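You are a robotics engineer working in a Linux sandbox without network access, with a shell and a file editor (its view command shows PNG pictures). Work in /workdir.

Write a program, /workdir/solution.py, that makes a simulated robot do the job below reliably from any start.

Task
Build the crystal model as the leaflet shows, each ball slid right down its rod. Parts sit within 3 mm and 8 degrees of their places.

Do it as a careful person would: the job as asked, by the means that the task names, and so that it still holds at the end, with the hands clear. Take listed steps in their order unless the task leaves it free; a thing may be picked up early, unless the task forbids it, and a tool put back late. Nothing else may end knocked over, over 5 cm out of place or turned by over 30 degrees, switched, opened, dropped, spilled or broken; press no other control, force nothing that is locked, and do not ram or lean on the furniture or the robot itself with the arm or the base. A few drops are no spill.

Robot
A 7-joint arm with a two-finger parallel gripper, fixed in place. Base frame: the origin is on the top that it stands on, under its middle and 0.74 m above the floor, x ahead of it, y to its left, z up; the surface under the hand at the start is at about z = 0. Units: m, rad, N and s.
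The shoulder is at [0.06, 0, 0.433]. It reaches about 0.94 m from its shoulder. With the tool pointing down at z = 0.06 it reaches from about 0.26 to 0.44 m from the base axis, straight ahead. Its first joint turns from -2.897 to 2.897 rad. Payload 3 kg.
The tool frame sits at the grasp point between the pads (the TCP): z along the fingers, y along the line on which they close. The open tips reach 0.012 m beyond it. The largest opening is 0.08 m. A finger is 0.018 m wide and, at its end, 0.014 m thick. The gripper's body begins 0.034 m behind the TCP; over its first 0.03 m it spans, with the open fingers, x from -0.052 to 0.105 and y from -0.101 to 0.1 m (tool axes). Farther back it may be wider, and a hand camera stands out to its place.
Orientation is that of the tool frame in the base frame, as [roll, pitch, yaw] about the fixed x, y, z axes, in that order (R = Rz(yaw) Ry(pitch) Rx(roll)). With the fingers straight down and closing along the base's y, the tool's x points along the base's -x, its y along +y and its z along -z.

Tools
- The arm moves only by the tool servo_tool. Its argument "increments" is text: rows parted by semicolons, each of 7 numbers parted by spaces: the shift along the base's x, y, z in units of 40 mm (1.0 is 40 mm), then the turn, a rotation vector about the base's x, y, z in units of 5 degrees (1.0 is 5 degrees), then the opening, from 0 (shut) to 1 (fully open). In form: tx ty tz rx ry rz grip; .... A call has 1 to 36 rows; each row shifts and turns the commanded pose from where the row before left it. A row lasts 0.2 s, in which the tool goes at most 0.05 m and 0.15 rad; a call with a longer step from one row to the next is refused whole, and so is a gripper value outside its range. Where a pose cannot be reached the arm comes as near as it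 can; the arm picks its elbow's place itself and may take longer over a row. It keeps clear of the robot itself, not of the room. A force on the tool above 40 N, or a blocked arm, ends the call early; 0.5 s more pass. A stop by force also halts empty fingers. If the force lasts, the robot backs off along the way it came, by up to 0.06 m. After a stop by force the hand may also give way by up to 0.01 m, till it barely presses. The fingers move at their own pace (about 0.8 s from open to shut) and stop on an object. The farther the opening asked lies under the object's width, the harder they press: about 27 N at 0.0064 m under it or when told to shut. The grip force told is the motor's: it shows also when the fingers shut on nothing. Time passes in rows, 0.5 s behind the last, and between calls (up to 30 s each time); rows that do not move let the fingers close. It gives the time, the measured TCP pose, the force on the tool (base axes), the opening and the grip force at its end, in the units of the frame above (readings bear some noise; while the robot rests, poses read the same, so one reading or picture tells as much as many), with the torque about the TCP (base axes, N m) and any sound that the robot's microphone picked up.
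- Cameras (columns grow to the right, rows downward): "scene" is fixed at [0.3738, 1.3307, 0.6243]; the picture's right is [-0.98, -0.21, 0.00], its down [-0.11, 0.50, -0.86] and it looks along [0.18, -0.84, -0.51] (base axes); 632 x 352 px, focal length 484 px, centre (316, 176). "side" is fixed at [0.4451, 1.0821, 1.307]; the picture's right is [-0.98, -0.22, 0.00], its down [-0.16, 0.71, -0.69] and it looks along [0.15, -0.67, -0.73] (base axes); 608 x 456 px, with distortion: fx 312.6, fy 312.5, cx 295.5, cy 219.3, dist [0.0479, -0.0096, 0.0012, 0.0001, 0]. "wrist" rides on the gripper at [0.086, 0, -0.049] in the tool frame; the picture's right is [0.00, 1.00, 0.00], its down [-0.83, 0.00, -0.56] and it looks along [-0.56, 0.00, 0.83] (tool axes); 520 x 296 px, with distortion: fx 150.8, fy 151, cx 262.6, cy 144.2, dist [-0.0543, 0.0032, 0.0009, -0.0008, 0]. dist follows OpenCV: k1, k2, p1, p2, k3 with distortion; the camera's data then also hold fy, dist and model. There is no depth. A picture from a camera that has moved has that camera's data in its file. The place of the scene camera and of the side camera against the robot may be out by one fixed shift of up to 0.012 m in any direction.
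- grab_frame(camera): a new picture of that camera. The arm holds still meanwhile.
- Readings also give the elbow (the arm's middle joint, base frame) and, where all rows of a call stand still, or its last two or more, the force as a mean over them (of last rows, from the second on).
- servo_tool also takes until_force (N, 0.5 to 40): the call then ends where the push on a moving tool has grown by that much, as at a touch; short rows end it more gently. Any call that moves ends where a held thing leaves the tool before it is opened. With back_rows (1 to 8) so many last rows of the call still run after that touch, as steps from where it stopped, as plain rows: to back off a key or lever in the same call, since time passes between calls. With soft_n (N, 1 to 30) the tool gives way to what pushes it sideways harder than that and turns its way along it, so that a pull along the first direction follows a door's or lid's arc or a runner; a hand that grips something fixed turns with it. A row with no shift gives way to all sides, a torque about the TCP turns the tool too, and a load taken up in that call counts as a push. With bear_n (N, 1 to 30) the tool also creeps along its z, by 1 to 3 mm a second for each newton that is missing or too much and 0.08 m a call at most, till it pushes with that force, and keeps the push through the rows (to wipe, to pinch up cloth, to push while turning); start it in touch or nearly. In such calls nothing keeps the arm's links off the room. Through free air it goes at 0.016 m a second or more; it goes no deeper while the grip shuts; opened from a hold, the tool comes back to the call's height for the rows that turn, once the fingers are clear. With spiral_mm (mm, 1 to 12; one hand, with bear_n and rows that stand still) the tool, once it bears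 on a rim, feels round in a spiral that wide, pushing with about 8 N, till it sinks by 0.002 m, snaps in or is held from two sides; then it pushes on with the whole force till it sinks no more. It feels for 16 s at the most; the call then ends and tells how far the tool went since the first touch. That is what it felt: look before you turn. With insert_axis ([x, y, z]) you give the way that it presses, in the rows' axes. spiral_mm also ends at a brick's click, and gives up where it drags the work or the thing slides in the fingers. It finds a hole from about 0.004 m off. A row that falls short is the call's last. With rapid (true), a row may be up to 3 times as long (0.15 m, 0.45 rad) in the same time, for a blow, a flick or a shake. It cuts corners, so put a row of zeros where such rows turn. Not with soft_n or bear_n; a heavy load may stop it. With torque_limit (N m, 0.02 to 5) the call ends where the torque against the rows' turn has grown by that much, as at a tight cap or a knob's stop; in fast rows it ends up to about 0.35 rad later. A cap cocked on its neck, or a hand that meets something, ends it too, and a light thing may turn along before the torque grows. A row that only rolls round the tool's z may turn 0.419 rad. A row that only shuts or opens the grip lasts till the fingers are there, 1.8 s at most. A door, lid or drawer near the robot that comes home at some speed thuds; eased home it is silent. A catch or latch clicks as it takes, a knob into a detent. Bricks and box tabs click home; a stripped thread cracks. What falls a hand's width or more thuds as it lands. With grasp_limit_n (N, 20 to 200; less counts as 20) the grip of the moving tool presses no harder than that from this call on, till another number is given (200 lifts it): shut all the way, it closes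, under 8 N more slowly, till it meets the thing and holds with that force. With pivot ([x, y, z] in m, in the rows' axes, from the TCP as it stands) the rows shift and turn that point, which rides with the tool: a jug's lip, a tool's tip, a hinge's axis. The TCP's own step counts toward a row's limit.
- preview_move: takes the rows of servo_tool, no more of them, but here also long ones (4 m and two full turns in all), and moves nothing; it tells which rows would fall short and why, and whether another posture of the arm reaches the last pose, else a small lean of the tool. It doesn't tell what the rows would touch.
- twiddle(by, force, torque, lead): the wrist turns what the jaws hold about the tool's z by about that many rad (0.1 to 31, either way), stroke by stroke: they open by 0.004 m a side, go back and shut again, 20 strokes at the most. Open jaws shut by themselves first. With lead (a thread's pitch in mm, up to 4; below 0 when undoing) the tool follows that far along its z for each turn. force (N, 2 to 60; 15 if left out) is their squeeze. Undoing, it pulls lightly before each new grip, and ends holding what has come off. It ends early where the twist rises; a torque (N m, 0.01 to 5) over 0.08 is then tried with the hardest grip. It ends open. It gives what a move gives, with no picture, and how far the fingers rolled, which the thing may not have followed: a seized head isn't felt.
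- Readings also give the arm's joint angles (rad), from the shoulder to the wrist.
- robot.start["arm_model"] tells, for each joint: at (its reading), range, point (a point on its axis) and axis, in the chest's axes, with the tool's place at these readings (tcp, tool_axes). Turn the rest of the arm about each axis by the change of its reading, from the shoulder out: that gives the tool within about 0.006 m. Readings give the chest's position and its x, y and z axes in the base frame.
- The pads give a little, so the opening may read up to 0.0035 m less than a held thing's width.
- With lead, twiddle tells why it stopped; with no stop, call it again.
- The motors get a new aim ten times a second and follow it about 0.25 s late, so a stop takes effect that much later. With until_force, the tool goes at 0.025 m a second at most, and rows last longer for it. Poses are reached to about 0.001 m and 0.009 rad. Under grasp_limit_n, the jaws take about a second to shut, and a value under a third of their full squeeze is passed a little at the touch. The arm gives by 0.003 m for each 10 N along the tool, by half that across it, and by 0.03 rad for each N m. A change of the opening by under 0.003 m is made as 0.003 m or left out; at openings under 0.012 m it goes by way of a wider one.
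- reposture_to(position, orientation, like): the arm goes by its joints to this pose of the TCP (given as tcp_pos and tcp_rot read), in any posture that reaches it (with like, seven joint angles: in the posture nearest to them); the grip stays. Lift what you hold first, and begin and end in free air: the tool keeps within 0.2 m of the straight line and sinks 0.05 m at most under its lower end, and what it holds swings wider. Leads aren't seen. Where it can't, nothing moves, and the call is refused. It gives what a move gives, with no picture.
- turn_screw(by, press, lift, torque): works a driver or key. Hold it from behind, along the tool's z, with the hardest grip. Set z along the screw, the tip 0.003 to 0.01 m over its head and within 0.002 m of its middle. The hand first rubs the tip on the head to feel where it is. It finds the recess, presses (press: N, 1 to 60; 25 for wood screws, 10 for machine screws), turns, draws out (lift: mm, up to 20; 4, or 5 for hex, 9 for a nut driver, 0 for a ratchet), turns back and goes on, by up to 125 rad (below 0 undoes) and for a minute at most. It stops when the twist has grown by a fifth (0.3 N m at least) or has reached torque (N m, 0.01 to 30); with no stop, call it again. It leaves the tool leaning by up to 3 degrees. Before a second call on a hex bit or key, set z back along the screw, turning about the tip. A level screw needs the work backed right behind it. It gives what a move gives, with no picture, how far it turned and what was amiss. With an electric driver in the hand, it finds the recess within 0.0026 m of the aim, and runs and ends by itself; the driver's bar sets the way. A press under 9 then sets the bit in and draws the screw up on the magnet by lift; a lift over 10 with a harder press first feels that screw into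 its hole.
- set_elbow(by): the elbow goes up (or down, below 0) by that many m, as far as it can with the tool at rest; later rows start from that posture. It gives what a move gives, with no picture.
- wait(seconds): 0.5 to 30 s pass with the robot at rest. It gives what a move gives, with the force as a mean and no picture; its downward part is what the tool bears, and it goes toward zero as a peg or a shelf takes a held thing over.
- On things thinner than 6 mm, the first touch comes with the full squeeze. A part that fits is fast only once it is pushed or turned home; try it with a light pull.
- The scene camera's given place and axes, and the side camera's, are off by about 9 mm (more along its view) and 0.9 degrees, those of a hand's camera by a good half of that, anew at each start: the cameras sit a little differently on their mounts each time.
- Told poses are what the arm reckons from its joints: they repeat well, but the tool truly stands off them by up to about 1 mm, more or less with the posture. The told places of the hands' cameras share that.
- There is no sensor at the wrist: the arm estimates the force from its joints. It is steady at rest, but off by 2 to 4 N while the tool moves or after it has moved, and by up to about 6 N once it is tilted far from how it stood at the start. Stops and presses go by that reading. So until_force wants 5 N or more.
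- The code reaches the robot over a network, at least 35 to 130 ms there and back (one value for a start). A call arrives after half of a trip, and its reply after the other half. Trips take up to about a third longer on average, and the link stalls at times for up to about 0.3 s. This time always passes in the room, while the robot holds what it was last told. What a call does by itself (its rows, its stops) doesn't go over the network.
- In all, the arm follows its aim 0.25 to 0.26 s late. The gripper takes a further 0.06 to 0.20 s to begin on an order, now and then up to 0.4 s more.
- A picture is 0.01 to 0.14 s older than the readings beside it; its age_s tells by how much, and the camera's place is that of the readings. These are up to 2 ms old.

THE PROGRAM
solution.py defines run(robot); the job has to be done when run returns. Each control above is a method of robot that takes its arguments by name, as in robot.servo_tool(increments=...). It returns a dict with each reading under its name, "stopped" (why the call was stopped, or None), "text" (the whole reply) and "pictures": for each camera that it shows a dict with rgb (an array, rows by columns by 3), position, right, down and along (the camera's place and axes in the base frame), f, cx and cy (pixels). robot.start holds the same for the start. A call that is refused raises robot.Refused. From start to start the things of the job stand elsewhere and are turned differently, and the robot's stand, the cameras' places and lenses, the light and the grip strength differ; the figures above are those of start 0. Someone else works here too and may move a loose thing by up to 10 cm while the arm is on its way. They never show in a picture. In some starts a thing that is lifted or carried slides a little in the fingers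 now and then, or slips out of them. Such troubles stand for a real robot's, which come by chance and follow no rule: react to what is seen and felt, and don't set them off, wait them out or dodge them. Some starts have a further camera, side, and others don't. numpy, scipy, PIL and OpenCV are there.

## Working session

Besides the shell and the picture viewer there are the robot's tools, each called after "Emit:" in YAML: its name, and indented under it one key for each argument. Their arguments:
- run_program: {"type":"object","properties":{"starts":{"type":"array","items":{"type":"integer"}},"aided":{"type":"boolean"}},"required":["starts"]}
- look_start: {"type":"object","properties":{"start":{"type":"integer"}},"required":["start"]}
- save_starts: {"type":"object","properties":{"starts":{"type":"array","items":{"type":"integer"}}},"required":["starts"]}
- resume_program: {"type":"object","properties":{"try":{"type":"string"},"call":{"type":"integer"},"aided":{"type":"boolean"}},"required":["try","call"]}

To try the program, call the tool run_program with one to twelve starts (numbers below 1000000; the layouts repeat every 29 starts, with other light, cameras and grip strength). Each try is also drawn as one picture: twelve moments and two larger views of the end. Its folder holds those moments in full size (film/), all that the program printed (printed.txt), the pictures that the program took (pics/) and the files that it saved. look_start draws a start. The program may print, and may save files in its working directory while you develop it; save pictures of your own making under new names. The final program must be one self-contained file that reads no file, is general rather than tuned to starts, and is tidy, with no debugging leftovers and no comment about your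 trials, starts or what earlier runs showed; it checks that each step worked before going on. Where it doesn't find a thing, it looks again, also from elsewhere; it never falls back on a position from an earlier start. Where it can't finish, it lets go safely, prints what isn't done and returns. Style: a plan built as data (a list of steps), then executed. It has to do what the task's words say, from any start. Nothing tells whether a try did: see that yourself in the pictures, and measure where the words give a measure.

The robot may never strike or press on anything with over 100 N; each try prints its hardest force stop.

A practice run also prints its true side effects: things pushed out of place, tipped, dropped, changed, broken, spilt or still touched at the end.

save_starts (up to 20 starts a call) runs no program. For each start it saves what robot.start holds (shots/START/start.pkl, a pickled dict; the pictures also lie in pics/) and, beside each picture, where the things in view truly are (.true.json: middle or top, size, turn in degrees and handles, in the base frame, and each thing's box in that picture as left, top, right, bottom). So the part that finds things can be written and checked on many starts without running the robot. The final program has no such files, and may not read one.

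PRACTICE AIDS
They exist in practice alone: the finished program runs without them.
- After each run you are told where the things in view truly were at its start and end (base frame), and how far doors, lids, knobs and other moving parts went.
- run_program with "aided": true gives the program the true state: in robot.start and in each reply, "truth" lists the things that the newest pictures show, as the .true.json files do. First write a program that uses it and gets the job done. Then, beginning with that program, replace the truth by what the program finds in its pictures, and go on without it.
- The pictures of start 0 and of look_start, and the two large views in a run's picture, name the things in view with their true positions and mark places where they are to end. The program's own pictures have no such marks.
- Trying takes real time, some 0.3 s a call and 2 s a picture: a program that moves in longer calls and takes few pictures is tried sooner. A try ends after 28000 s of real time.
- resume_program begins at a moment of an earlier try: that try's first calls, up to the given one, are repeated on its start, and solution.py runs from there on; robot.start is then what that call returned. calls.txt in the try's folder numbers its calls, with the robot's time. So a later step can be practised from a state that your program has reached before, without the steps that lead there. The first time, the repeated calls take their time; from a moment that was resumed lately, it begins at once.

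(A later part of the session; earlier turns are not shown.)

```bash
cd /workdir && cat build.sh && wc -l src/*.py && cat src/a_head.py src/a_idbg.py src/b_view.py
```

```text
#!/bin/bash
# ./build.sh [extra.py | final]
cd /workdir; cat src/*.py > sol.py
if [ "$1" = final ]; then grep -v '# DBG$' sol.py > solution.py; else cp sol.py solution.py; if [ -n "$1" ]; then cat $1 >> solution.py; fi; fi
  114 src/a_head.py
    5 src/a_idbg.py
  218 src/b_view.py
   67 src/c_kin.py
   52 src/d_arm.py
  192 src/e_parts.py
  118 src/f_base.py
  124 src/g_scene.py
  180 src/h_plan.py
  301 src/i_job.py
 1371 total
"""Builds the crystal model of the leaflet, with the wrist camera as the only eye."""
from dataclasses import dataclass

import cv2
import numpy as np
from scipy import ndimage
from scipy.optimize import least_squares
from scipy.spatial.transform import Rotation


# ---------------------------------------------------------------- the kit and the plan (m)

@dataclass(frozen=True)
class Kind:
    """A bored ball. Its ends lie `below` and `above` the ball's centre, and the pads take it at `hold`."""
    name: str
    colour: str
    below: float
    above: float
    hold: float

    @property
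    def radius(self):
        return RADIUS[self.colour]

    @property
    def stemmed(self):
        return self.above > self.radius

    @property
    def width(self):
        return 2 * (STEM_RADIUS if self.stemmed else self.radius)


@dataclass(frozen=True)
class Step:
    """A part goes on one of these rods, where its ball ends at this height."""
    kind: Kind
    rods: tuple
    height: float
    where: str


RADIUS = {"red": 0.015, "green": 0.018, "blue": 0.013}
STEM_RADIUS, ROD_RADIUS = 0.0055, 0.0023
RED = Kind("red ball", "red", 0.0135, 0.0135, 0.0)
BLUE = Kind("two-stemmed blue ball", "blue", 0.0415, 0.0415, 0.029)
LONG_GREEN = Kind("long-stemmed green ball", "green", 0.0165, 0.0935, 0.080)
GREEN = Kind("plain green ball", "green", 0.0165, 0.0165, 0.0)

PLATE_HALF, PLATE_FOOT, PLATE_TOP, PITCH = 0.085, 0.005, 0.020, 0.055
TIPS = np.array([[0, 0, 0.176]]
                + [[x * PITCH, y * PITCH, 0.120] for x, y in ((1, 0), (0, 1), (-1, 0), (0, -1))]
                + [[x * PITCH, y * PITCH, 0.176] for x, y in ((1, 1), (-1, 1), (-1, -1), (1, -1))])
COLLARS = np.array([0.026] + 4 * [0.081] + 4 * [0.022])
CENTRE, FACES, CORNERS = (0,), (1, 2, 3, 4), (5, 6, 7, 8)
TRAY_HALF, TRAY_TOP, PEG_TOP = np.array([0.115, 0.07]), 0.008, 0.021
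PEGS = np.array([[x, y, 0] for x in (-0.087, -0.029, 0.029, 0.087) for y in (-0.025, 0.041)])

PLAN = ([Step(RED, CENTRE, 0.038, "the foot of the centre rod"),
         Step(BLUE, CENTRE, 0.093, "the centre rod"),
         Step(RED, CENTRE, 0.148, "the top of the centre rod")]
        + 4 * [Step(RED, FACES, 0.093, "a short rod")]
        + 4 * [Step(LONG_GREEN, CORNERS, 0.038, "the foot of a corner rod")]
        + 4 * [Step(GREEN, CORNERS, 0.148, "the top of a corner rod")])


# ---------------------------------------------------------------- vectors

UP = np.array([0.0, 0.0, 1.0])
LEVEL = np.array([1.0, 1.0, 0.0])


def length(v):
    return np.linalg.norm(v, axis=-1)


def unit(v):
    return v / np.maximum(length(v), 1e-12)[..., None]


def dot(a, b):
    return (a * b).sum(-1)


def angle_between(a, b):
    return np.arccos(np.clip(dot(a, b), -1, 1))


def across(d):
    """Two unit vectors square to d and to each other."""
    a = unit(np.cross(d, np.where(np.abs(d[..., :1]) < 0.8, [1.0, 0.0, 0.0], [0.0, 1.0, 0.0])))
    return a, np.cross(d, a)


def circle(d, count):
    """Unit vectors all round the direction d, along a new last-but-one axis."""
    a, b = across(d)
    around = np.linspace(0, 2 * np.pi, count, endpoint=False)[:, None]
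    return np.cos(around) * a[..., None, :] + np.sin(around) * b[..., None, :]


def heading(angle):
    angle = np.asarray(angle, float)
    return np.stack([np.cos(angle), np.sin(angle), np.zeros_like(angle)], -1)


def turn(vector):
    return Rotation.from_rotvec(vector).as_matrix()


def turn_onto(a, b):
    """The shortest turn that takes the direction a to b."""
    return turn(unit(np.cross(a, b)) * angle_between(a, b))
def note(*a):  # DBG
    with np.printoptions(precision=4, suppress=True, linewidth=200, legacy="1.25"):  # DBG
        text = " ".join("%.3f" % v if isinstance(v, (float, np.floating)) else str(v) for v in a)  # DBG
    with open("notes.txt", "a") as f:  # DBG
        f.write(text + "\n")  # DBG


# ---------------------------------------------------------------- pictures

def told_axes(picture):
    return Rotation.from_matrix(np.column_stack([picture["right"], picture["down"], picture["along"]])).as_matrix()


def tool_pose(reply):
    return np.array(reply["tcp_pos"], float), Rotation.from_euler("xyz", reply["tcp_rot"]).as_matrix()


class Mount:
    """Where the camera is told to sit on the tool, and the error (shift, turn) that is found in that."""

    def __init__(self, reply):
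        picture, (place, axes) = reply["pictures"]["wrist"], tool_pose(reply)
        self.place, self.axes = (picture["position"] - place) @ axes, axes.T @ told_axes(picture)
        self.error = np.zeros(6)


class View:
    """A wrist picture with the poses of the camera and the tool."""

    def __init__(self, picture, mount):
        raw = np.asarray(picture["rgb"], np.float32)
        self.rgb = cv2.GaussianBlur(raw, (0, 0), 0.5)
        self.light = cv2.GaussianBlur((raw / 255) ** 2.2, (0, 0), 0.5)
        self.mount = mount
        self.told_place, self.told_axes = np.asarray(picture["position"], float), told_axes(picture)
        self.tool_axes = self.told_axes @ mount.axes.T
        self.tool_place = self.told_place - self.tool_axes @ mount.place
        self.f = float(picture["f"])
        self.lens = np.array([[self.f, 0, picture["cx"]], [0, picture.get("fy", self.f), picture["cy"]], [0, 0, 1]])
        self.dist = np.asarray(picture.get("dist", np.zeros(5)), float)

    @property
    def place(self):
        return self.told_place + self.told_axes @ self.mount.error[:3]

    @property
    def axes(self):
        return self.told_axes @ turn(self.mount.error[3:])

    def project(self, points):
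        """Pixels of points in the base frame; far off the picture for those it can't see."""
        c = (points - self.place) @ self.axes
        depth = np.maximum(c[..., 2], 1e-6)
        x, y = c[..., 0] / depth, c[..., 1] / depth
        r2 = np.minimum(x * x + y * y, 7.0)
        k1, k2, p1, p2, k3 = self.dist
        gain = 1 + r2 * (k1 + r2 * (k2 + r2 * k3))
        u = x * gain + 2 * p1 * x * y + p2 * (r2 + 2 * x * x)
        v = y * gain + 2 * p2 * x * y + p1 * (r2 + 2 * y * y)
        uv = np.stack([u, v], -1) * np.diag(self.lens)[:2] + self.lens[:2, 2] - 0.5
        return np.where((r2 < 7.0)[..., None], uv, -99.0)

    def rays(self, uv):
        flat = cv2.undistortPointsIter(np.asarray(uv, float).reshape(-1, 1, 2) + 0.5, self.lens, self.dist,
                                       None, None, (cv2.TERM_CRITERIA_COUNT, 20, 0)).reshape(-1, 2)
        return unit(np.column_stack([flat, np.ones(len(flat))])) @ self.axes.T

    def frames(self, points):
        uv = self.project(points)
        return ((uv >= 1) & (uv <= np.array(self.rgb.shape[1::-1]) - 2)).all(-1)

    def shows(self, points, blobs=()):
        """Which points lie in the picture, behind neither the hand nor a blob (x, y, z, radius)."""
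        eye = (self.place - self.tool_place) @ self.tool_axes
        ray = (points - self.place) @ self.tool_axes
        share = (eye[0] + 0.011) / np.maximum(-ray[..., 0], 1e-9)
        y, z = eye[1] + share * ray[..., 1], eye[2] + share * ray[..., 2]
        seen = self.frames(points) & ~((share < 1) & (z < 0.016) & ((np.abs(y) < 0.075) | (z < -0.025)))
        if len(blobs):
            ray, to = unit(points - self.place), blobs[:, :3] - self.place
            along = ray @ to.T
            near = dot(to, to) - along ** 2 < (blobs[:, 3] + 2 * along / self.f) ** 2
            seen &= ~(near & (along > 0) & (along < length(points - self.place)[..., None])).any(-1)
        return seen

    def sample(self, image, points):
        uv = self.project(points)
        where = [uv[..., 1].ravel(), uv[..., 0].ravel()]
        planes = image[None] if image.ndim == 2 else image.transpose(2, 0, 1)
        values = np.stack([ndimage.map_coordinates(plane, where, order=1, mode="nearest") for plane in planes], -1)
        return values.reshape(uv.shape[:-1] + image.shape[2:])


def is_colour(rgb, colour):
    r, g, b = rgb[..., 0], rgb[..., 1], rgb[..., 2]
    if colour == "red":
        return (r > 1.8 * g + 6) & (r > 1.8 * b + 6)
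    if colour == "green":
        return (g > 1.35 * r + 5) & (g > 1.2 * b + 4)
    return (b > 1.7 * r + 6) & (b > 1.5 * g + 4)


def peak(curves, where, span=7):
    """The middle of each curve's highest hump, among the places `where`."""
    near = np.abs(np.arange(curves.shape[-1]) - curves.argmax(-1)[..., None]) <= span
    weight = np.maximum(curves - 0.4 * curves.max(-1, keepdims=True), 0) * near + 1e-12
    return dot(weight, where) / weight.sum(-1)


# ---------------------------------------------------------------- balls in one picture

@dataclass
class Sighting:
    """The outline of a ball in one view: a cone with its axis in the camera's frame."""
    view: View
    colour: str
    axis: np.ndarray
    angle: float
    support: float

    @property
    def ray(self):
        return self.view.axes @ self.axis

    @property
    def distance(self):
        return RADIUS[self.colour] / np.sin(self.angle)

    @property
    def centre(self):
        return self.view.place + self.ray * self.distance

    def at_height(self, z):
        return self.view.place + self.ray * (z - self.view.place[2]) / self.ray[2]

    def miss(self, point):
        return length(np.cross(point - self.view.place, self.ray))


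def rim_points(view, ray, angle, colour, reach):
    """Rays on the ball's rim, searched within `reach` pixels of the given cone."""
    outward = circle(ray, 64)
    steps = np.arange(-reach - 2.5, reach + 2.51, 0.25)
    angles = angle + steps / view.f
    points = view.place + np.cos(angles)[:, None] * ray + np.sin(angles)[:, None] * outward[:, None]
    profiles = view.sample(view.rgb, points)
    slopes = length(np.diff(view.sample(view.light, points), axis=1))
    coloured = is_colour(profiles, colour)
    found = []
    for k in np.flatnonzero(view.frames(points).all(1)):
        ends = np.flatnonzero(coloured[k, :-1] & ~coloured[k, 1:])
        ends = ends[(ends >= 7) & (ends < len(steps) - 10)]
        if not len(ends):
            continue
        end = ends[np.argmin(np.abs(steps[ends]))]
        inner, outer = profiles[k, end - 7:end - 3].mean(0), profiles[k, end + 7:end + 11].mean(0)
        if length(outer - inner) > 25 and is_colour(inner, colour) and not is_colour(outer, colour):
            edge = angle + peak(slopes[k, end - 5:end + 10], steps[end - 5:end + 10] + 0.125) / view.f
            found.append(np.cos(edge) * ray + np.sin(edge) * outward[k])
    return np.array(found)


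def fit_cone(rays, angle, pixel):
    """The cone of about that angle on which most of the rays lie."""
    picks = np.random.default_rng(0).integers(len(rays), size=(200, 3))
    picks = rays[picks[(np.diff(np.sort(picks), axis=1) > 1).all(1)]]
    axes = np.cross(picks[:, 1] - picks[:, 0], picks[:, 2] - picks[:, 0])
    axes = unit(axes * np.sign(dot(axes, picks[:, 0]))[:, None])
    angles = angle_between(axes, picks[:, 0])
    misses = (angle_between(axes[:, None], rays) - angles[:, None]) / pixel
    score = np.exp(-(misses / 0.4) ** 2).sum(1) * (np.abs(angles / angle - 1) < 0.25)
    if not len(score) or score.max() < 8:
        return None
    miss = misses[np.argmax(score)]
    for _ in range(4):
        weight = np.exp(-(miss / 0.6) ** 2)
        plane = np.linalg.lstsq(rays * weight[:, None], weight, rcond=None)[0]
        axis, angle = unit(plane), np.arccos(min(1 - 1e-9, 1 / length(plane)))
        miss = (angle_between(rays, axis) - angle) / pixel
    return axis, angle, (np.abs(miss) < 0.55).sum() / 64


def sight(view, centre, colour, reach=3.0):
    """Measures the ball that is expected at `centre`, or gives None."""
    distance = length(centre - view.place)
    if distance < 2 * RADIUS[colour] or not view.frames(centre):
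        return None
    ray, angle = unit(centre - view.place), np.arcsin(RADIUS[colour] / distance)
    for span in (reach, 1.5):
        rim = rim_points(view, ray, angle, colour, span)
        cone = fit_cone(rim, angle, 1 / view.f) if len(rim) >= 16 else None
        if cone is None:
            return None
        ray, angle, support = cone
    return Sighting(view, colour, ray @ view.axes, angle, support) if support > 0.33 else None


def find_balls(view, colour, height=0.025):
    """All balls of a colour that lie at about this height."""
    radius, mask = RADIUS[colour], is_colour(view.rgb, colour).astype(np.float32)
    rows, columns = np.nonzero(cv2.morphologyEx(mask, cv2.MORPH_CLOSE, np.ones((5, 5))))
    keep = (rows + columns) % 2 == 0
    if not keep.any():
        return []
    rays = view.rays(np.column_stack([columns[keep], rows[keep]]))
    rays = rays[rays[:, 2] < -0.3]
    distances = (height - view.place[2]) / rays[:, 2]
    centres = view.place + rays * distances[:, None]
    ring = radius * circle(rays, 16)
    cover = [view.sample(mask, centres[:, None] + size * ring).mean(1) for size in (0.5, 0.8, 1.35)]
    score = (0.3 * cover[0] + 0.7 * cover[1] - 0.8 * cover[2]) * in_reach(centres)
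    found = []
    for _ in range(24):
        if not len(score) or score.max() < 0.4:
            break
        best = np.argmax(score)
        angle = radius / distances[best]
        score[rays @ rays[best] > np.cos(0.9 * angle)] = 0
        seen = sight(view, centres[best], colour, reach=max(2.5, 0.3 * view.f * angle))
        if seen and abs(seen.angle - angle) < 0.7 / view.f + 0.14 * seen.angle:
            if all(angle_between(seen.ray, other.ray) > 0.6 * seen.angle for other in found):
                found.append(seen)
    return found
```

```bash
cd /workdir && cat src/c_kin.py src/d_arm.py src/e_parts.py
```

```text
# ---------------------------------------------------------------- the arm's geometry

SHOULDER = np.array([0.06, 0.0, 0.433])
UPPER_ARM, FOREARM, WRIST_OFFSET, HAND_LENGTH = 0.3266, 0.3928, 0.088, 0.2068
UPPER_ARM_BEND, FOREARM_BEND = 0.2554, 0.2116
ROLL_RANGE = (-3.45, 1.9)


def tool_axes(yaw, tilt):
    """Tool frames with the camera's side toward `yaw` and the fingers leaning that way by `tilt`."""
    yaw, tilt = np.broadcast_arrays(yaw, tilt)
    level, sin, cos = heading(yaw), np.sin(tilt)[..., None], np.cos(tilt)[..., None]
    x, z = level * cos + UP * sin, level * sin - UP * cos
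    return np.stack([x, np.cross(z, x), z], -1)


def bearing(point):
    return np.arctan2(point[..., 1] - SHOULDER[1], point[..., 0] - SHOULDER[0])


def reach_of(point):
    return length((point - SHOULDER) * LEVEL)


def in_reach(point):
    return (reach_of(point) > 0.42) & (reach_of(point) < 0.96)


def polar(reach, angle, height):
    return SHOULDER * LEVEL + reach * heading(angle) + height * UP


@dataclass
class Posture:
    """The elbow-up postures for tool poses; `ease` is below zero where a joint runs out."""
    joints: np.ndarray
    elbow: np.ndarray
    wrist: np.ndarray
    ease: np.ndarray


def posture_for(place, axes):
    x, z = axes[..., 0], axes[..., 2]
    flange = place - HAND_LENGTH * z
    out = unit(np.cross(np.cross(UP, heading(bearing(flange))), -z))
    for _ in range(8):
        wrist = flange - WRIST_OFFSET * out
        swing, span = bearing(wrist), length(wrist - SHOULDER)
        held = np.minimum(span, UPPER_ARM + FOREARM - 1e-6)
        line = np.arctan2(reach_of(wrist), wrist[..., 2] - SHOULDER[2])
        upper = line - np.arccos(np.clip((UPPER_ARM ** 2 + held ** 2 - FOREARM ** 2) / (2 * UPPER_ARM * held), -1, 1))
        lower = line + np.arccos(np.clip((FOREARM ** 2 + held ** 2 - UPPER_ARM ** 2) / (2 * FOREARM * held), -1, 1))
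        lower = lower + FOREARM_BEND
        along = heading(swing) * np.sin(lower)[..., None] + UP * np.cos(lower)[..., None]
        out = unit(out + 2 * unit(along - dot(along, z)[..., None] * z + 1e-9))
    hinge, level = np.cross(out, z), np.cross(UP, heading(swing))
    twist = np.arctan2(dot(np.cross(level, hinge), along), dot(level, hinge))
    bend = angle_between(along, z)
    roll = np.arctan2(dot(np.cross(-out, x), z), dot(-out, x))
    roll = np.where(roll > 2.35, roll - 2 * np.pi, roll)
    joints = np.stack([swing, upper - UPPER_ARM_BEND, 0 * swing, lower - upper + UPPER_ARM_BEND, twist, bend, roll], -1)
    elbow = SHOULDER + UPPER_ARM * (heading(swing) * np.sin(upper)[..., None] + UP * np.cos(upper)[..., None])
    ease = np.min([(0.718 - span) / 0.018, (bend - 0.1) / 0.15, (1.7 - np.abs(twist)) / 0.4,
                   (roll - ROLL_RANGE[0]) / 0.1, (ROLL_RANGE[1] - roll) / 0.1], axis=0)
    return Posture(joints, elbow, wrist, ease)


# ---------------------------------------------------------------- moving

FULL_OPENING = 0.08


class Arm:
    """Moves the tool and keeps the newest readings. `aim` is the pose that the motors were last told."""

    def __init__(self, robot):
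        self.robot = robot
        self.opening = FULL_OPENING
        self.read(robot.start)
        self.aim = self.place, self.axes

    def read(self, reply):
        self.reply = reply
        self.place, self.axes = tool_pose(reply)
        self.force = np.array(reply["contact_force"], float)
        self.width = float(reply["gripper_width"])
        if reply["stopped"]:
            self.aim = self.place, self.axes
        return not reply["stopped"]

    def rows(self, steps, **limits):
        grip = self.opening / FULL_OPENING
        rows = [" ".join(f"{v:.5f}" for v in (*shift / 0.04, *np.degrees(spin) / 5, grip)) for shift, spin in steps]
        return all(self.read(self.robot.servo_tool(increments=";".join(rows[k:k + 36]), **limits))
                   for k in range(0, len(rows), 36))

    def line(self, place, axes=None, speed=0.15, rest=0, **limits):
        """Goes straight to a pose; False where a force stopped it."""
        axes = self.aim[1] if axes is None else axes
        shift, spin = place - self.aim[0], Rotation.from_matrix(axes @ self.aim[1].T).as_rotvec()
        count = int(max(1, np.ceil(length(shift) / (0.2 * speed)), np.ceil(length(spin) / 0.1)))
        self.aim = place, axes
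        return self.rows([(shift / count, spin / count)] * count + [(np.zeros(3), np.zeros(3))] * rest, **limits)

    def swing(self, place, axes):
        """Goes by the joints to a pose, elbow up. Only for high places in free air."""
        self.aim = place, axes
        return self.read(self.robot.reposture_to(
            position=place.tolist(), orientation=Rotation.from_matrix(axes).as_euler("xyz").tolist(),
            like=posture_for(place, axes).joints.tolist()))

    def grip(self, opening):
        self.opening = min(opening, FULL_OPENING)
        return self.rows([(np.zeros(3), np.zeros(3))])

    def rest(self, seconds=0.5):
        return self.read(self.robot.wait(seconds=seconds))


# ---------------------------------------------------------------- parts in several pictures

@dataclass(eq=False)
class Part:
    """`axis` runs along the bore toward the upper end; it is None while unknown."""
    kind: Kind
    centre: np.ndarray
    axis: np.ndarray

    @property
    def upright(self):
        return self.axis is not None and self.axis[2] > np.cos(np.radians(20))

    @property
    def mouth(self):
        return self.centre - self.kind.below * self.axis

    def moved(self, place, axes):
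        """This part, given in a frame at (place, axes), in the outer frame."""
        return Part(self.kind, place + axes @ self.centre, None if self.axis is None else axes @ self.axis)

    def within(self, place, axes):
        return self.moved(-place @ axes, axes.T)

    def blobs(self):
        """Spheres (x, y, z, radius) that make up the part."""
        blobs = [[*self.centre, self.kind.radius]]
        if self.kind.stemmed and self.axis is not None:
            for along in np.linspace(-self.kind.below + 0.003, self.kind.above - 0.003, 14):
                blobs.append([*(self.centre + along * self.axis), STEM_RADIUS + 0.001])
        return np.array(blobs)


def triangulate(sightings):
    """The centre that fits the sightings' directions and sizes best."""
    matrix, target = np.zeros((3, 3)), np.zeros(3)
    for seen in sightings:
        along = np.outer(seen.ray, seen.ray)
        weight = (np.eye(3) - along + along * seen.angle ** 2) * (seen.support * seen.angle) ** 2
        matrix, target = matrix + weight, target + weight @ seen.centre
    return np.linalg.solve(matrix, target)


def group_sightings(sightings, tolerance):
    """Sorts sightings into groups that show the same ball from different places."""
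    def backing(point, colour):
        near = sorted((s for s in left if s.colour == colour and s.miss(point) < tolerance),
                      key=lambda s: -s.miss(point))
        return list({id(s.view): s for s in near}.values())

    left, groups = list(sightings), []
    while left:
        seeds = [(s.at_height(z), s.colour) for s in left
                 for z in ((0.019, 0.046) if s.colour == "blue" else (0.019,))]
        group = max((backing(*seed) for seed in seeds), key=lambda g: sum(s.support for s in g))
        if len(group) < 2:
            break
        group = max(group, backing(triangulate(group), group[0].colour), key=len)
        left = [s for s in left if all(s is not used for used in group)]
        groups.append(group)
    return groups


def locate_balls(views, sightings):
    """Colours and centres of the balls on the bench that several views agree on, the surest first."""
    guesses = [(group[0].colour, triangulate(group)) for group in group_sightings(sightings, 0.006)]
    guesses += [(seen.colour, seen.centre) for seen in sightings if seen.colour == "blue"]
    found = []
    for colour, centre in guesses:
        if any(length(centre - other) < 0.015 for _, _, other in found):
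            continue
        for tolerance in (0.012, 0.004):
            group = [seen for seen in (sight(view, centre, colour) for view in views)
                     if seen and seen.miss(centre) < tolerance and abs(length(centre - seen.view.place) / seen.distance - 1) < 0.15]
            centre = triangulate(group) if group else centre
        support = sum(seen.support for seen in group)
        if support > 1.3 and 0.006 < centre[2] < 0.06:
            found.append((support, colour, centre))
    note("   support", [(c[0], round(float(s), 1)) for s, c, _ in found])  # DBG
    return [ball[1:] for ball in sorted(found, key=lambda ball: -ball[0])]


def calibrate(mount, sightings):
    """Finds the error of the camera's mount from plain colour balls seen from several poses."""
    sightings = [s for s in sightings if s.support > 0.6 and s.colour != "blue"]
    for tolerance in (0.02, 0.008):
        groups = [g for g in group_sightings(sightings, tolerance) if len(g) > 2]
        if len(groups) < 4:
            return False
        seen = [s for g in groups for s in g]
        ball = np.array([k for k, g in enumerate(groups) for _ in g])
        places, axes = np.array([s.view.told_place for s in seen]), np.array([s.view.told_axes for s in seen])
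        first, second = across(np.array([s.axis for s in seen]))
        angles, radii = np.array([s.angle for s in seen]), np.array([RADIUS[s.colour] for s in seen])
        on_tray = np.array([TRAY_TOP + (RED if g[0].colour == "red" else GREEN).below for g in groups])

        def misfit(x):
            centres = x[6:].reshape(-1, 3)
            c = (np.einsum("nij,ni->nj", axes, centres[ball] - places) - x[:3]) @ turn(x[3:6])
            pixels = np.array([dot(unit(c), first), dot(unit(c), second), radii / length(c) - np.sin(angles)])
            return np.concatenate([pixels.ravel() * seen[0].view.f / 0.2, (centres[:, 2] - on_tray) / 0.0008,
                                   x[:6] / np.repeat([0.02, 0.05], 3)])

        x = np.concatenate([mount.error] + [triangulate(g) for g in groups])
        for loss in ("soft_l1", "cauchy"):
            x = least_squares(misfit, x, loss=loss, x_scale="jac", max_nfev=60).x
        mount.error = x[:6]
    return True


def directions(about, spread, step):
    """Directions within `spread` of `about`, some `step` apart."""
    count = int(4 * np.pi / step ** 2 * (1 - np.cos(spread)) / 2) + 1
    k = np.arange(count)
    z = 1 - (1 - np.cos(spread)) * k / count
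    a, b = across(about)
    around = k[:, None] * np.pi * (3 - 5 ** 0.5)
    return z[:, None] * about + np.sqrt(1 - z * z)[:, None] * (np.cos(around) * a + np.sin(around) * b)


def hole_contrast(view, kind, centre, axes):
    """How much darker than its surroundings the bore's mouth is, if it lay along these axes; NaN where hidden."""
    sunk = 0.0 if kind.stemmed else 0.0025
    mouth = centre + (kind.above - sunk) * axes
    ring = circle(axes, 12)
    shade = np.log(view.light.sum(-1) + 0.003)
    inner = np.concatenate([mouth[:, None] + 0.0022 * ring, mouth[:, None] + 0.001 * ring[:, ::2]], 1)
    outer = mouth[:, None] + (0.0045 if kind.stemmed else 0.0055) * ring
    contrast = np.percentile(view.sample(shade, outer), 30, axis=1) - view.sample(shade, inner).mean(1)
    facing = dot(unit(view.place - mouth), axes) > (0.25 if kind.stemmed else 0.45)
    return np.where(facing & view.frames(mouth), contrast, np.nan)


def stem_cover(view, colour, centre, axes):
    """How much of the ball's face round these axes is bright and without its colour; NaN where hidden."""
    root = centre + RADIUS[colour] * axes
    rgb = view.sample(view.rgb, root[:, None] + 0.003 * circle(axes, 6))
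    bare = ~is_colour(rgb, colour) & (rgb.min(-1) > 0.6 * rgb.max(-1)) & (rgb.max(-1) > 35)
    return np.where(dot(unit(view.place - root), axes) > 0.6, bare.mean(1), np.nan)


def identify(colour, centre, views):
    """Tells which kind of part a ball belongs to, and how its bore lies."""
    axes = directions(UP, np.radians(115), 0.08)
    views = sorted((view for view in views if view.shows(centre)), key=lambda view: length(view.place - centre))[:6]
    kind = {"red": RED, "green": GREEN, "blue": BLUE}[colour]
    if kind is BLUE and centre[2] > 0.035:
        return Part(BLUE, centre, UP)
    if not views:
        return Part(kind, centre, None)
    cover = np.array([stem_cover(view, colour, centre, axes) for view in views])
    stem = (np.nansum(cover, 0) / (np.isfinite(cover).sum(0) + 0.5) + 2 * np.nan_to_num(np.fmin.reduce(cover))) / 3
    contrast = np.array([hole_contrast(view, kind, centre, sign * axes) for view in views for sign in (1, -1)])
    hole = np.nansum(contrast, 0) / (np.isfinite(contrast).sum(0) + 1)
    axis = axes[np.argmax(hole)]
    note("   id", colour, centre, len(views), "stem", stem[0], stem.max(), "hole", hole.max(), hole[:12].max(), np.degrees(np.arccos(axis[2])))  # DBG
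    if kind is GREEN and stem[0] > 0.45:
        return Part(LONG_GREEN, centre, UP)
    if kind is not BLUE and hole.max() > 0.2 and axis[2] > np.cos(np.radians(22)):
        return Part(kind, centre, UP)
    if kind is BLUE or kind is GREEN and stem.max() > 0.75:
        return Part(BLUE if kind is BLUE else LONG_GREEN, centre, axes[np.argmax(stem)])
    return Part(kind, centre, axis if hole.max() > 0.2 else None)


def examine(view, held):
    """Measures anew a part that is in the hand (tool frame); None where its ball isn't seen."""
    kind = held.kind
    pivots = (0, 0.15, -0.15, 0.3, -0.3, 0.5, -0.5, 0.7, -0.7, 0.9, -0.9) if kind.stemmed else (0,)
    for pivot in pivots:
        guess = held.moved(np.zeros(3), turn([0, pivot, 0])).moved(view.tool_place, view.tool_axes)
        for reach in (3.0, 8.0):
            seen = sight(view, guess.centre, kind.colour, reach)
            if seen and length(seen.centre - guess.centre) < 0.016:
                axis = None if guess.axis is None else bore_axis(view, kind, seen.centre, guess.axis)
                return Part(kind, seen.centre, axis).within(view.tool_place, view.tool_axes)
    return None


def bore_axis(view, kind, centre, about):
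    """The direction, near `about`, in which a close view shows the bore's mouth; `about` where it shows none."""
    step = 0.001 / kind.above
    axes = directions(about, 0.3 if kind.stemmed else 0.8, step)
    contrast = np.nan_to_num(hole_contrast(view, kind, centre, axes))
    if contrast.max() < 0.25:
        note("   no mouth", contrast.max())  # DBG
        return about
    axes = directions(axes[np.argmax(contrast)], 3 * step, step / 4)
    contrast = np.nan_to_num(hole_contrast(view, kind, centre, axes))
    return unit(np.maximum(contrast - 0.6 * contrast.max(), 0) @ axes)
```

```bash
cd /workdir && cat src/f_base.py src/g_scene.py
```

```text
# ---------------------------------------------------------------- the bench from above

class Chart:
    """A square grid on the bench round a middle point."""
    CELL, COUNT = 0.004, 320

    def __init__(self, middle):
        self.corner = middle * LEVEL - self.CELL * self.COUNT / 2 * LEVEL
        x, y = np.meshgrid(np.arange(self.COUNT), np.arange(self.COUNT), indexing="ij")
        self.points = self.corner + self.CELL * np.stack([x, y, 0 * x], -1)

    def at(self, layer, points):
        cells = (points - self.corner)[..., :2] / self.CELL
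        values = ndimage.map_coordinates(layer, cells.reshape(-1, 2).T, order=1, mode="nearest")
        return values.reshape(points.shape[:-1])

    def colours(self, views, height):
        """Log brightness, redness and blueness of the plane at this height, and where it was seen."""
        points, layers = self.points + height * UP, []
        for view in views:
            rgb = np.log(view.sample(view.rgb, points) + 3)
            layer = np.stack([rgb[..., 1], rgb[..., 0] - rgb[..., 1], rgb[..., 2] - rgb[..., 1]], -1)
            seen = view.shows(points) & (unit(view.place - points)[..., 2] > 0.55)
            usual = seen & (np.abs(reach_of(points) - 0.72) < 0.16) & (length(points - view.place) < 0.55)
            if usual.sum() > 500:
                bright = layer[usual][layer[usual][:, 0] > np.percentile(layer[usual][:, 0], 30)]
                layers.append(np.where(seen[..., None], layer - np.median(bright, 0), np.inf))
        layers = np.sort(layers, 0)
        count = np.isfinite(layers).sum(0, keepdims=True)
        low, high = (np.take_along_axis(layers, np.maximum(k, 0), 0)[0] for k in ((count - 1) // 2, count // 2))
        return np.where(count[0] > 0, (low + high) / 2, 0).astype(np.float32), count[0, ..., 0] > 0

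    def rectangles(self, layer, half, wanted):
        """The best places (score, middle, yaw) of rectangles in which the layer is higher than round about."""
        size = int((length(half) + 0.025) / self.CELL)
        local = self.CELL * np.stack(np.meshgrid(*2 * [np.arange(-size, size + 1)], indexing="ij"), -1)
        yaws, scores = np.arange(0, np.pi / 2 if half[0] == half[1] else np.pi, np.radians(3)), []
        for yaw in yaws:
            x, y = np.moveaxis(local @ turn(yaw * UP)[:2, :2], -1, 0)
            sides = []
            for out, along, (far, wide) in ((x, y, half), (-x, y, half), (y, x, half[::-1]), (-y, x, half[::-1])):
                kernel = (far - out) * np.exp(-((out - far) / 0.008) ** 2) * (np.abs(along) < wide)
                inner, outer = np.maximum(kernel, 0), np.maximum(-kernel, 0)
                sides.append(cv2.filter2D(layer, -1, inner / inner.sum() - outer / outer.sum()))
            scores.append(0.5 * np.min(sides, 0) + 0.5 * np.mean(sides, 0))
        scores, found = np.array(scores) * (np.abs(reach_of(self.points) - 0.69) < 0.18), []
        for _ in range(wanted):
            k, i, j = np.unravel_index(np.argmax(scores), scores.shape)
            found.append((scores[k, i, j], self.points[i, j], yaws[k]))
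            scores[:, length(self.points - self.points[i, j]) < 2 * half[1]] = 0
        return found


# ---------------------------------------------------------------- the model's base

def plate_marks(view, place, axes, blobs, reach):
    """Points on the plate's outline: (point, way across the edge, offset seen that way, weight)."""
    out = np.repeat(heading(np.arange(4) * np.pi / 2), 20, 0) @ axes.T
    along = np.cross(axes[:, 2], out)
    points = place + PLATE_HALF * out + np.tile(np.linspace(-0.078, 0.078, 20), 4)[:, None] * along
    points = points + axes[:, 2] * np.where(dot(view.place - points, out) < 0, PLATE_TOP, PLATE_FOOT)[:, None]
    way = unit(np.cross(along, points - view.place))
    way *= np.sign(dot(way, out))[:, None]
    pixel = length(points - view.place) / view.f
    steps = np.arange(-reach - 2, reach + 2.1, 0.25)
    line = points[:, None] + (pixel[:, None] * steps)[..., None] * way[:, None]
    light = np.mean([view.sample(view.light, line + s * along[:, None]).sum(-1) for s in (-0.002, 0, 0.002)], 0)
    rise = np.diff(light, axis=1)
    first = np.argmax(np.diff(np.log(light + 0.01), axis=1), 1)
    rise = rise * (np.abs(np.arange(rise.shape[1]) - first[:, None] - 1) < 8)
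    strength = rise.max(1) / (np.take_along_axis(light, first[:, None], 1)[:, 0] + 0.01)
    good = view.shows(points, blobs) & view.frames(line).all(1) & (strength > 0.06)
    offset = peak(rise, steps[:-1] + 0.125) * pixel
    return points[good], way[good], offset[good], 1 / (0.35 * pixel[good])


def rod_marks(view, place, axes, bare_from, blobs, reach):
    """Points on the middle lines of the rods where these are bare, in the form of plate_marks."""
    local = np.array([[*tip[:2], z] for tip, low in zip(TIPS, bare_from)
                      for z in np.arange(tip[2] - 0.006, low + 0.004, -0.005)])
    points = place + local @ axes.T
    way = np.cross(axes[:, 2], unit(points - view.place))
    slant, way = length(way), unit(way)
    pixel = length(points - view.place) / view.f
    steps = np.arange(-reach - 1, reach + 1.1, 0.25)
    half = np.maximum(ROD_RADIUS, 1.1 * pixel)[:, None]
    edges = []
    for side in (-half, half):
        line = points[:, None] + (side + pixel[:, None] * steps)[..., None] * way[:, None]
        light = np.mean([view.sample(view.light, line + s * axes[:, 2]) for s in (-0.002, 0, 0.002)], 0)
        edges.append(length(np.diff(light, axis=1)) / (length(light).mean(1, keepdims=True) + 0.02))
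    both = np.sqrt(edges[0] * edges[1])
    good = view.shows(points, blobs) & (slant > 0.25) & (both.max(1) > 0.035)
    offset = peak(both, steps[:-1] + 0.125, span=5) * pixel
    return points[good], way[good], offset[good], 1 / (0.4 * pixel[good])


def fit_base(views, place, axes, bare_from, blobs):
    """The base's pose refined on its edges and rods, and the share of the marks that agree with it."""
    for reach in (6.0, 3.0, 1.5, 1.5):
        marks = [plate_marks(view, place, axes, b, reach) for view, b in zip(views, blobs)]
        if reach < 4:
            marks += [rod_marks(view, place, axes, bare_from, b, min(reach, 2.0)) for view, b in zip(views, blobs)]
        points, way, offset, weight = (np.concatenate(column) for column in zip(*marks))
        if len(points) < 20:
            return place, axes, 0.0
        slopes = np.hstack([way, np.cross(points - place, way)])
        lean = np.cross(axes[:, 2], UP)
        priors, wanted = np.eye(6)[2:5] / np.array([[0.001], [0.0012], [0.0012]]), np.r_[0, 0, -place[2], lean]
        change = np.zeros(6)
        for scale in (3 * reach, 2 * reach, reach, 1.5, 1.5):
            trust = weight / np.hypot(1, (offset - slopes @ change) * weight / scale)
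            change = np.linalg.lstsq(np.vstack([slopes * trust[:, None], priors]),
                                     np.r_[offset * trust, priors @ wanted], rcond=None)[0]
        place, axes = place + change[:3], turn(change[3:]) @ axes
    return place, axes, np.mean(np.abs(offset - slopes @ change) * weight < 1.5)


# ---------------------------------------------------------------- what is on the bench

def columns(blobs, depths=(0.0, 0.025, 0.05)):
    """Spheres drawn out downward, as a hand that comes from above meets them."""
    return np.concatenate([blobs - [0, 0, depth, 0] for depth in depths])


class Scene:
    """The loose parts, the base with what is on its rods, and the heights that the arm has to stay over."""

    def __init__(self):
        self.parts, self.trays = [], []
        self.stacks = [[] for _ in TIPS]
        self.base_place, self.base_axes = None, None
        self.chart = self.relief = self.room = None

    def on_rod(self, rod, step):
        return Part(step.kind, TIPS[rod] * LEVEL + step.height * UP, UP).moved(self.base_place, self.base_axes)

    def tip(self, rod):
        return self.base_place + self.base_axes @ TIPS[rod]

    def part_blobs(self, without=None):
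        parts = [part for part in self.parts if part is not without]
        parts += [self.on_rod(rod, step) for rod, stack in enumerate(self.stacks) for step in stack]
        return np.concatenate([part.blobs() for part in parts] + [np.zeros((0, 4))])

    def obstacles(self, without=None, rod=None):
        """Spheres for all that stands on the bench, but for one part or one rod."""
        rods = [[*(self.tip(k) - depth * UP), ROD_RADIUS] for k in range(len(TIPS)) if k != rod
                for depth in (0.002, 0.009, 0.018, 0.03, 0.045, 0.06, 0.08, 0.1, 0.125, 0.15)]
        pegs = [[*(peg + (PEG_TOP - 0.003) * UP), 0.003] for middle, axes in self.trays for peg in middle + PEGS @ axes.T
                if without is None or length((peg - without.centre) * LEVEL) > 0.012]
        return np.concatenate([columns(self.part_blobs(without), (0.0, 0.025)), np.array(rods + pegs)])

    def refit_base(self, views, held=None):
        """Refines the base's pose where it still stands about there."""
        bare_from = [stack[-1].height + stack[-1].kind.above if stack else low
                     for stack, low in zip(self.stacks, COLLARS)]
        blobs = [np.concatenate([self.part_blobs()] + ([held.moved(v.tool_place, v.tool_axes).blobs()] if held else []))
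                 for v in views]
        place, axes, agreement = fit_base(views, self.base_place, self.base_axes, bare_from, blobs)
        note("   base", (place + axes @ TIPS[0] - self.tip(0)) * 1000, agreement)  # DBG
        if agreement > 0.6:
            self.base_place, self.base_axes = place, axes
        return agreement > 0.6

    def map(self, views, sightings):
        """Finds everything anew from the pictures of a survey. False where the base isn't found."""
        balls = locate_balls(views, sightings)
        centres = [centre for _, centre in balls]
        if self.chart is None:
            self.chart = Chart(np.median(centres, 0))
        colours, seen = self.chart.colours(views, 0.01)
        if not self.find_base(views, colours):
            return False
        found = self.chart.rectangles(np.clip(colours[..., 1] - colours[..., 2], 0, 0.2), TRAY_HALF, 2)
        self.trays = [self.tray(middle, yaw, centres) for score, middle, yaw in found if score > 0.04]
        self.map_bench(colours, seen, centres)
        self.parts = []
        for colour, centre in balls:
            taken = [self.on_rod(rod, step) for rod, stack in enumerate(self.stacks) for step in stack] + self.parts
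            if self.chart.at(self.relief, centre) < 0.03 and all(length(centre - p.centre) > 0.02 for p in taken):
                self.parts.append(identify(colour, centre, views))
        return True

    def find_base(self, views, colours):
        _, place, yaw = self.chart.rectangles(-np.clip(colours[..., 0], -0.8, 0), np.full(2, PLATE_HALF), 1)[0]
        options = [turn((yaw + k * np.pi / 2) * UP) for k in range(4)]
        before = options[0] if self.base_axes is None else self.base_axes
        self.base_place, self.base_axes = place, max(options, key=lambda axes: axes[:, 0] @ before[:, 0])
        return self.refit_base(sorted(views, key=lambda view: length(view.place - place))[:5])

    @staticmethod
    def tray(middle, yaw, centres):
        """A tray's frame, the way round in which more balls sit on its pegs."""
        def seated(axes):
            return sum(length((middle + PEGS @ axes.T - centre) * LEVEL).min() < 0.008 for centre in centres)

        return middle, max(turn(yaw * UP), turn((yaw + np.pi) * UP), key=seated)

    def map_bench(self, colours, seen, balls):
        """What doesn't look like the bench top, a tray or the base is taken to be tall."""
        def rectangle(middle, axes, half):
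            return (np.abs(((points - middle) @ axes)[..., :2]) < half).all(-1)

        points, (bright, red, blue) = self.chart.points, np.moveaxis(colours, -1, 0)
        bench = seen & (reach_of(points) > 0.45) & (red - blue < 0.045) & (np.abs(blue) < 0.06) & (bright > -0.6)
        bench = ndimage.binary_opening(bench, iterations=2)
        plates = [(self.base_place, self.base_axes, PLATE_HALF, PLATE_TOP)]
        plates += [(middle, axes, TRAY_HALF, TRAY_TOP) for middle, axes in self.trays]
        relief = np.zeros(bench.shape)
        for middle, axes, half, top in plates:
            bench |= rectangle(middle, axes, half + 0.016)
            relief[rectangle(middle, axes, half + 0.004)] = top
        for centre in balls:
            bench |= length((points - centre) * LEVEL) < 0.022
        labels, _ = ndimage.label(bench)
        bench = ndimage.binary_fill_holes(labels == np.argmax(np.bincount(labels[bench])))
        off = ndimage.distance_transform_edt(~bench) * Chart.CELL
        leaflet = np.minimum(1.6 * off, 0.28) * (reach_of(points) < 0.53)
        self.relief = np.max([relief, np.clip(10 * (off - 0.014), 0, 0.165), leaflet], 0)
        self.room = ndimage.distance_transform_edt(bench & (relief == 0)) * Chart.CELL

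    def unchanged(self, view, near):
        """Whether the balls round a point are seen where they were, with none added."""
        known = [part for part in self.parts if length((part.centre - near) * LEVEL) < 0.16]
        for part in known:
            toward = part.centre + 1.2 * part.kind.radius * unit(view.place - part.centre)
            rim = toward + 0.7 * part.kind.radius * circle(unit(view.place - part.centre), 6)
            if view.shows(rim, self.part_blobs(part)).all():
                seen = sight(view, part.centre, part.kind.colour)
                if not seen or seen.miss(part.centre) > 0.004:
                    note("   gone", part.kind.name, part.centre, seen and seen.miss(part.centre))  # DBG
                    return False
        balls = self.part_blobs()[:, :3]
        for seen in find_balls(view, "red") + find_balls(view, "green") + find_balls(view, "blue", 0.046):
            if seen.support > 0.6 and length((seen.centre - near) * LEVEL) < 0.16:
                if self.chart.at(self.relief, seen.centre) < 0.03 and seen.miss(balls).min() > 0.008:
                    note("   new", seen.colour, seen.centre)  # DBG
                    return False
        return True
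```

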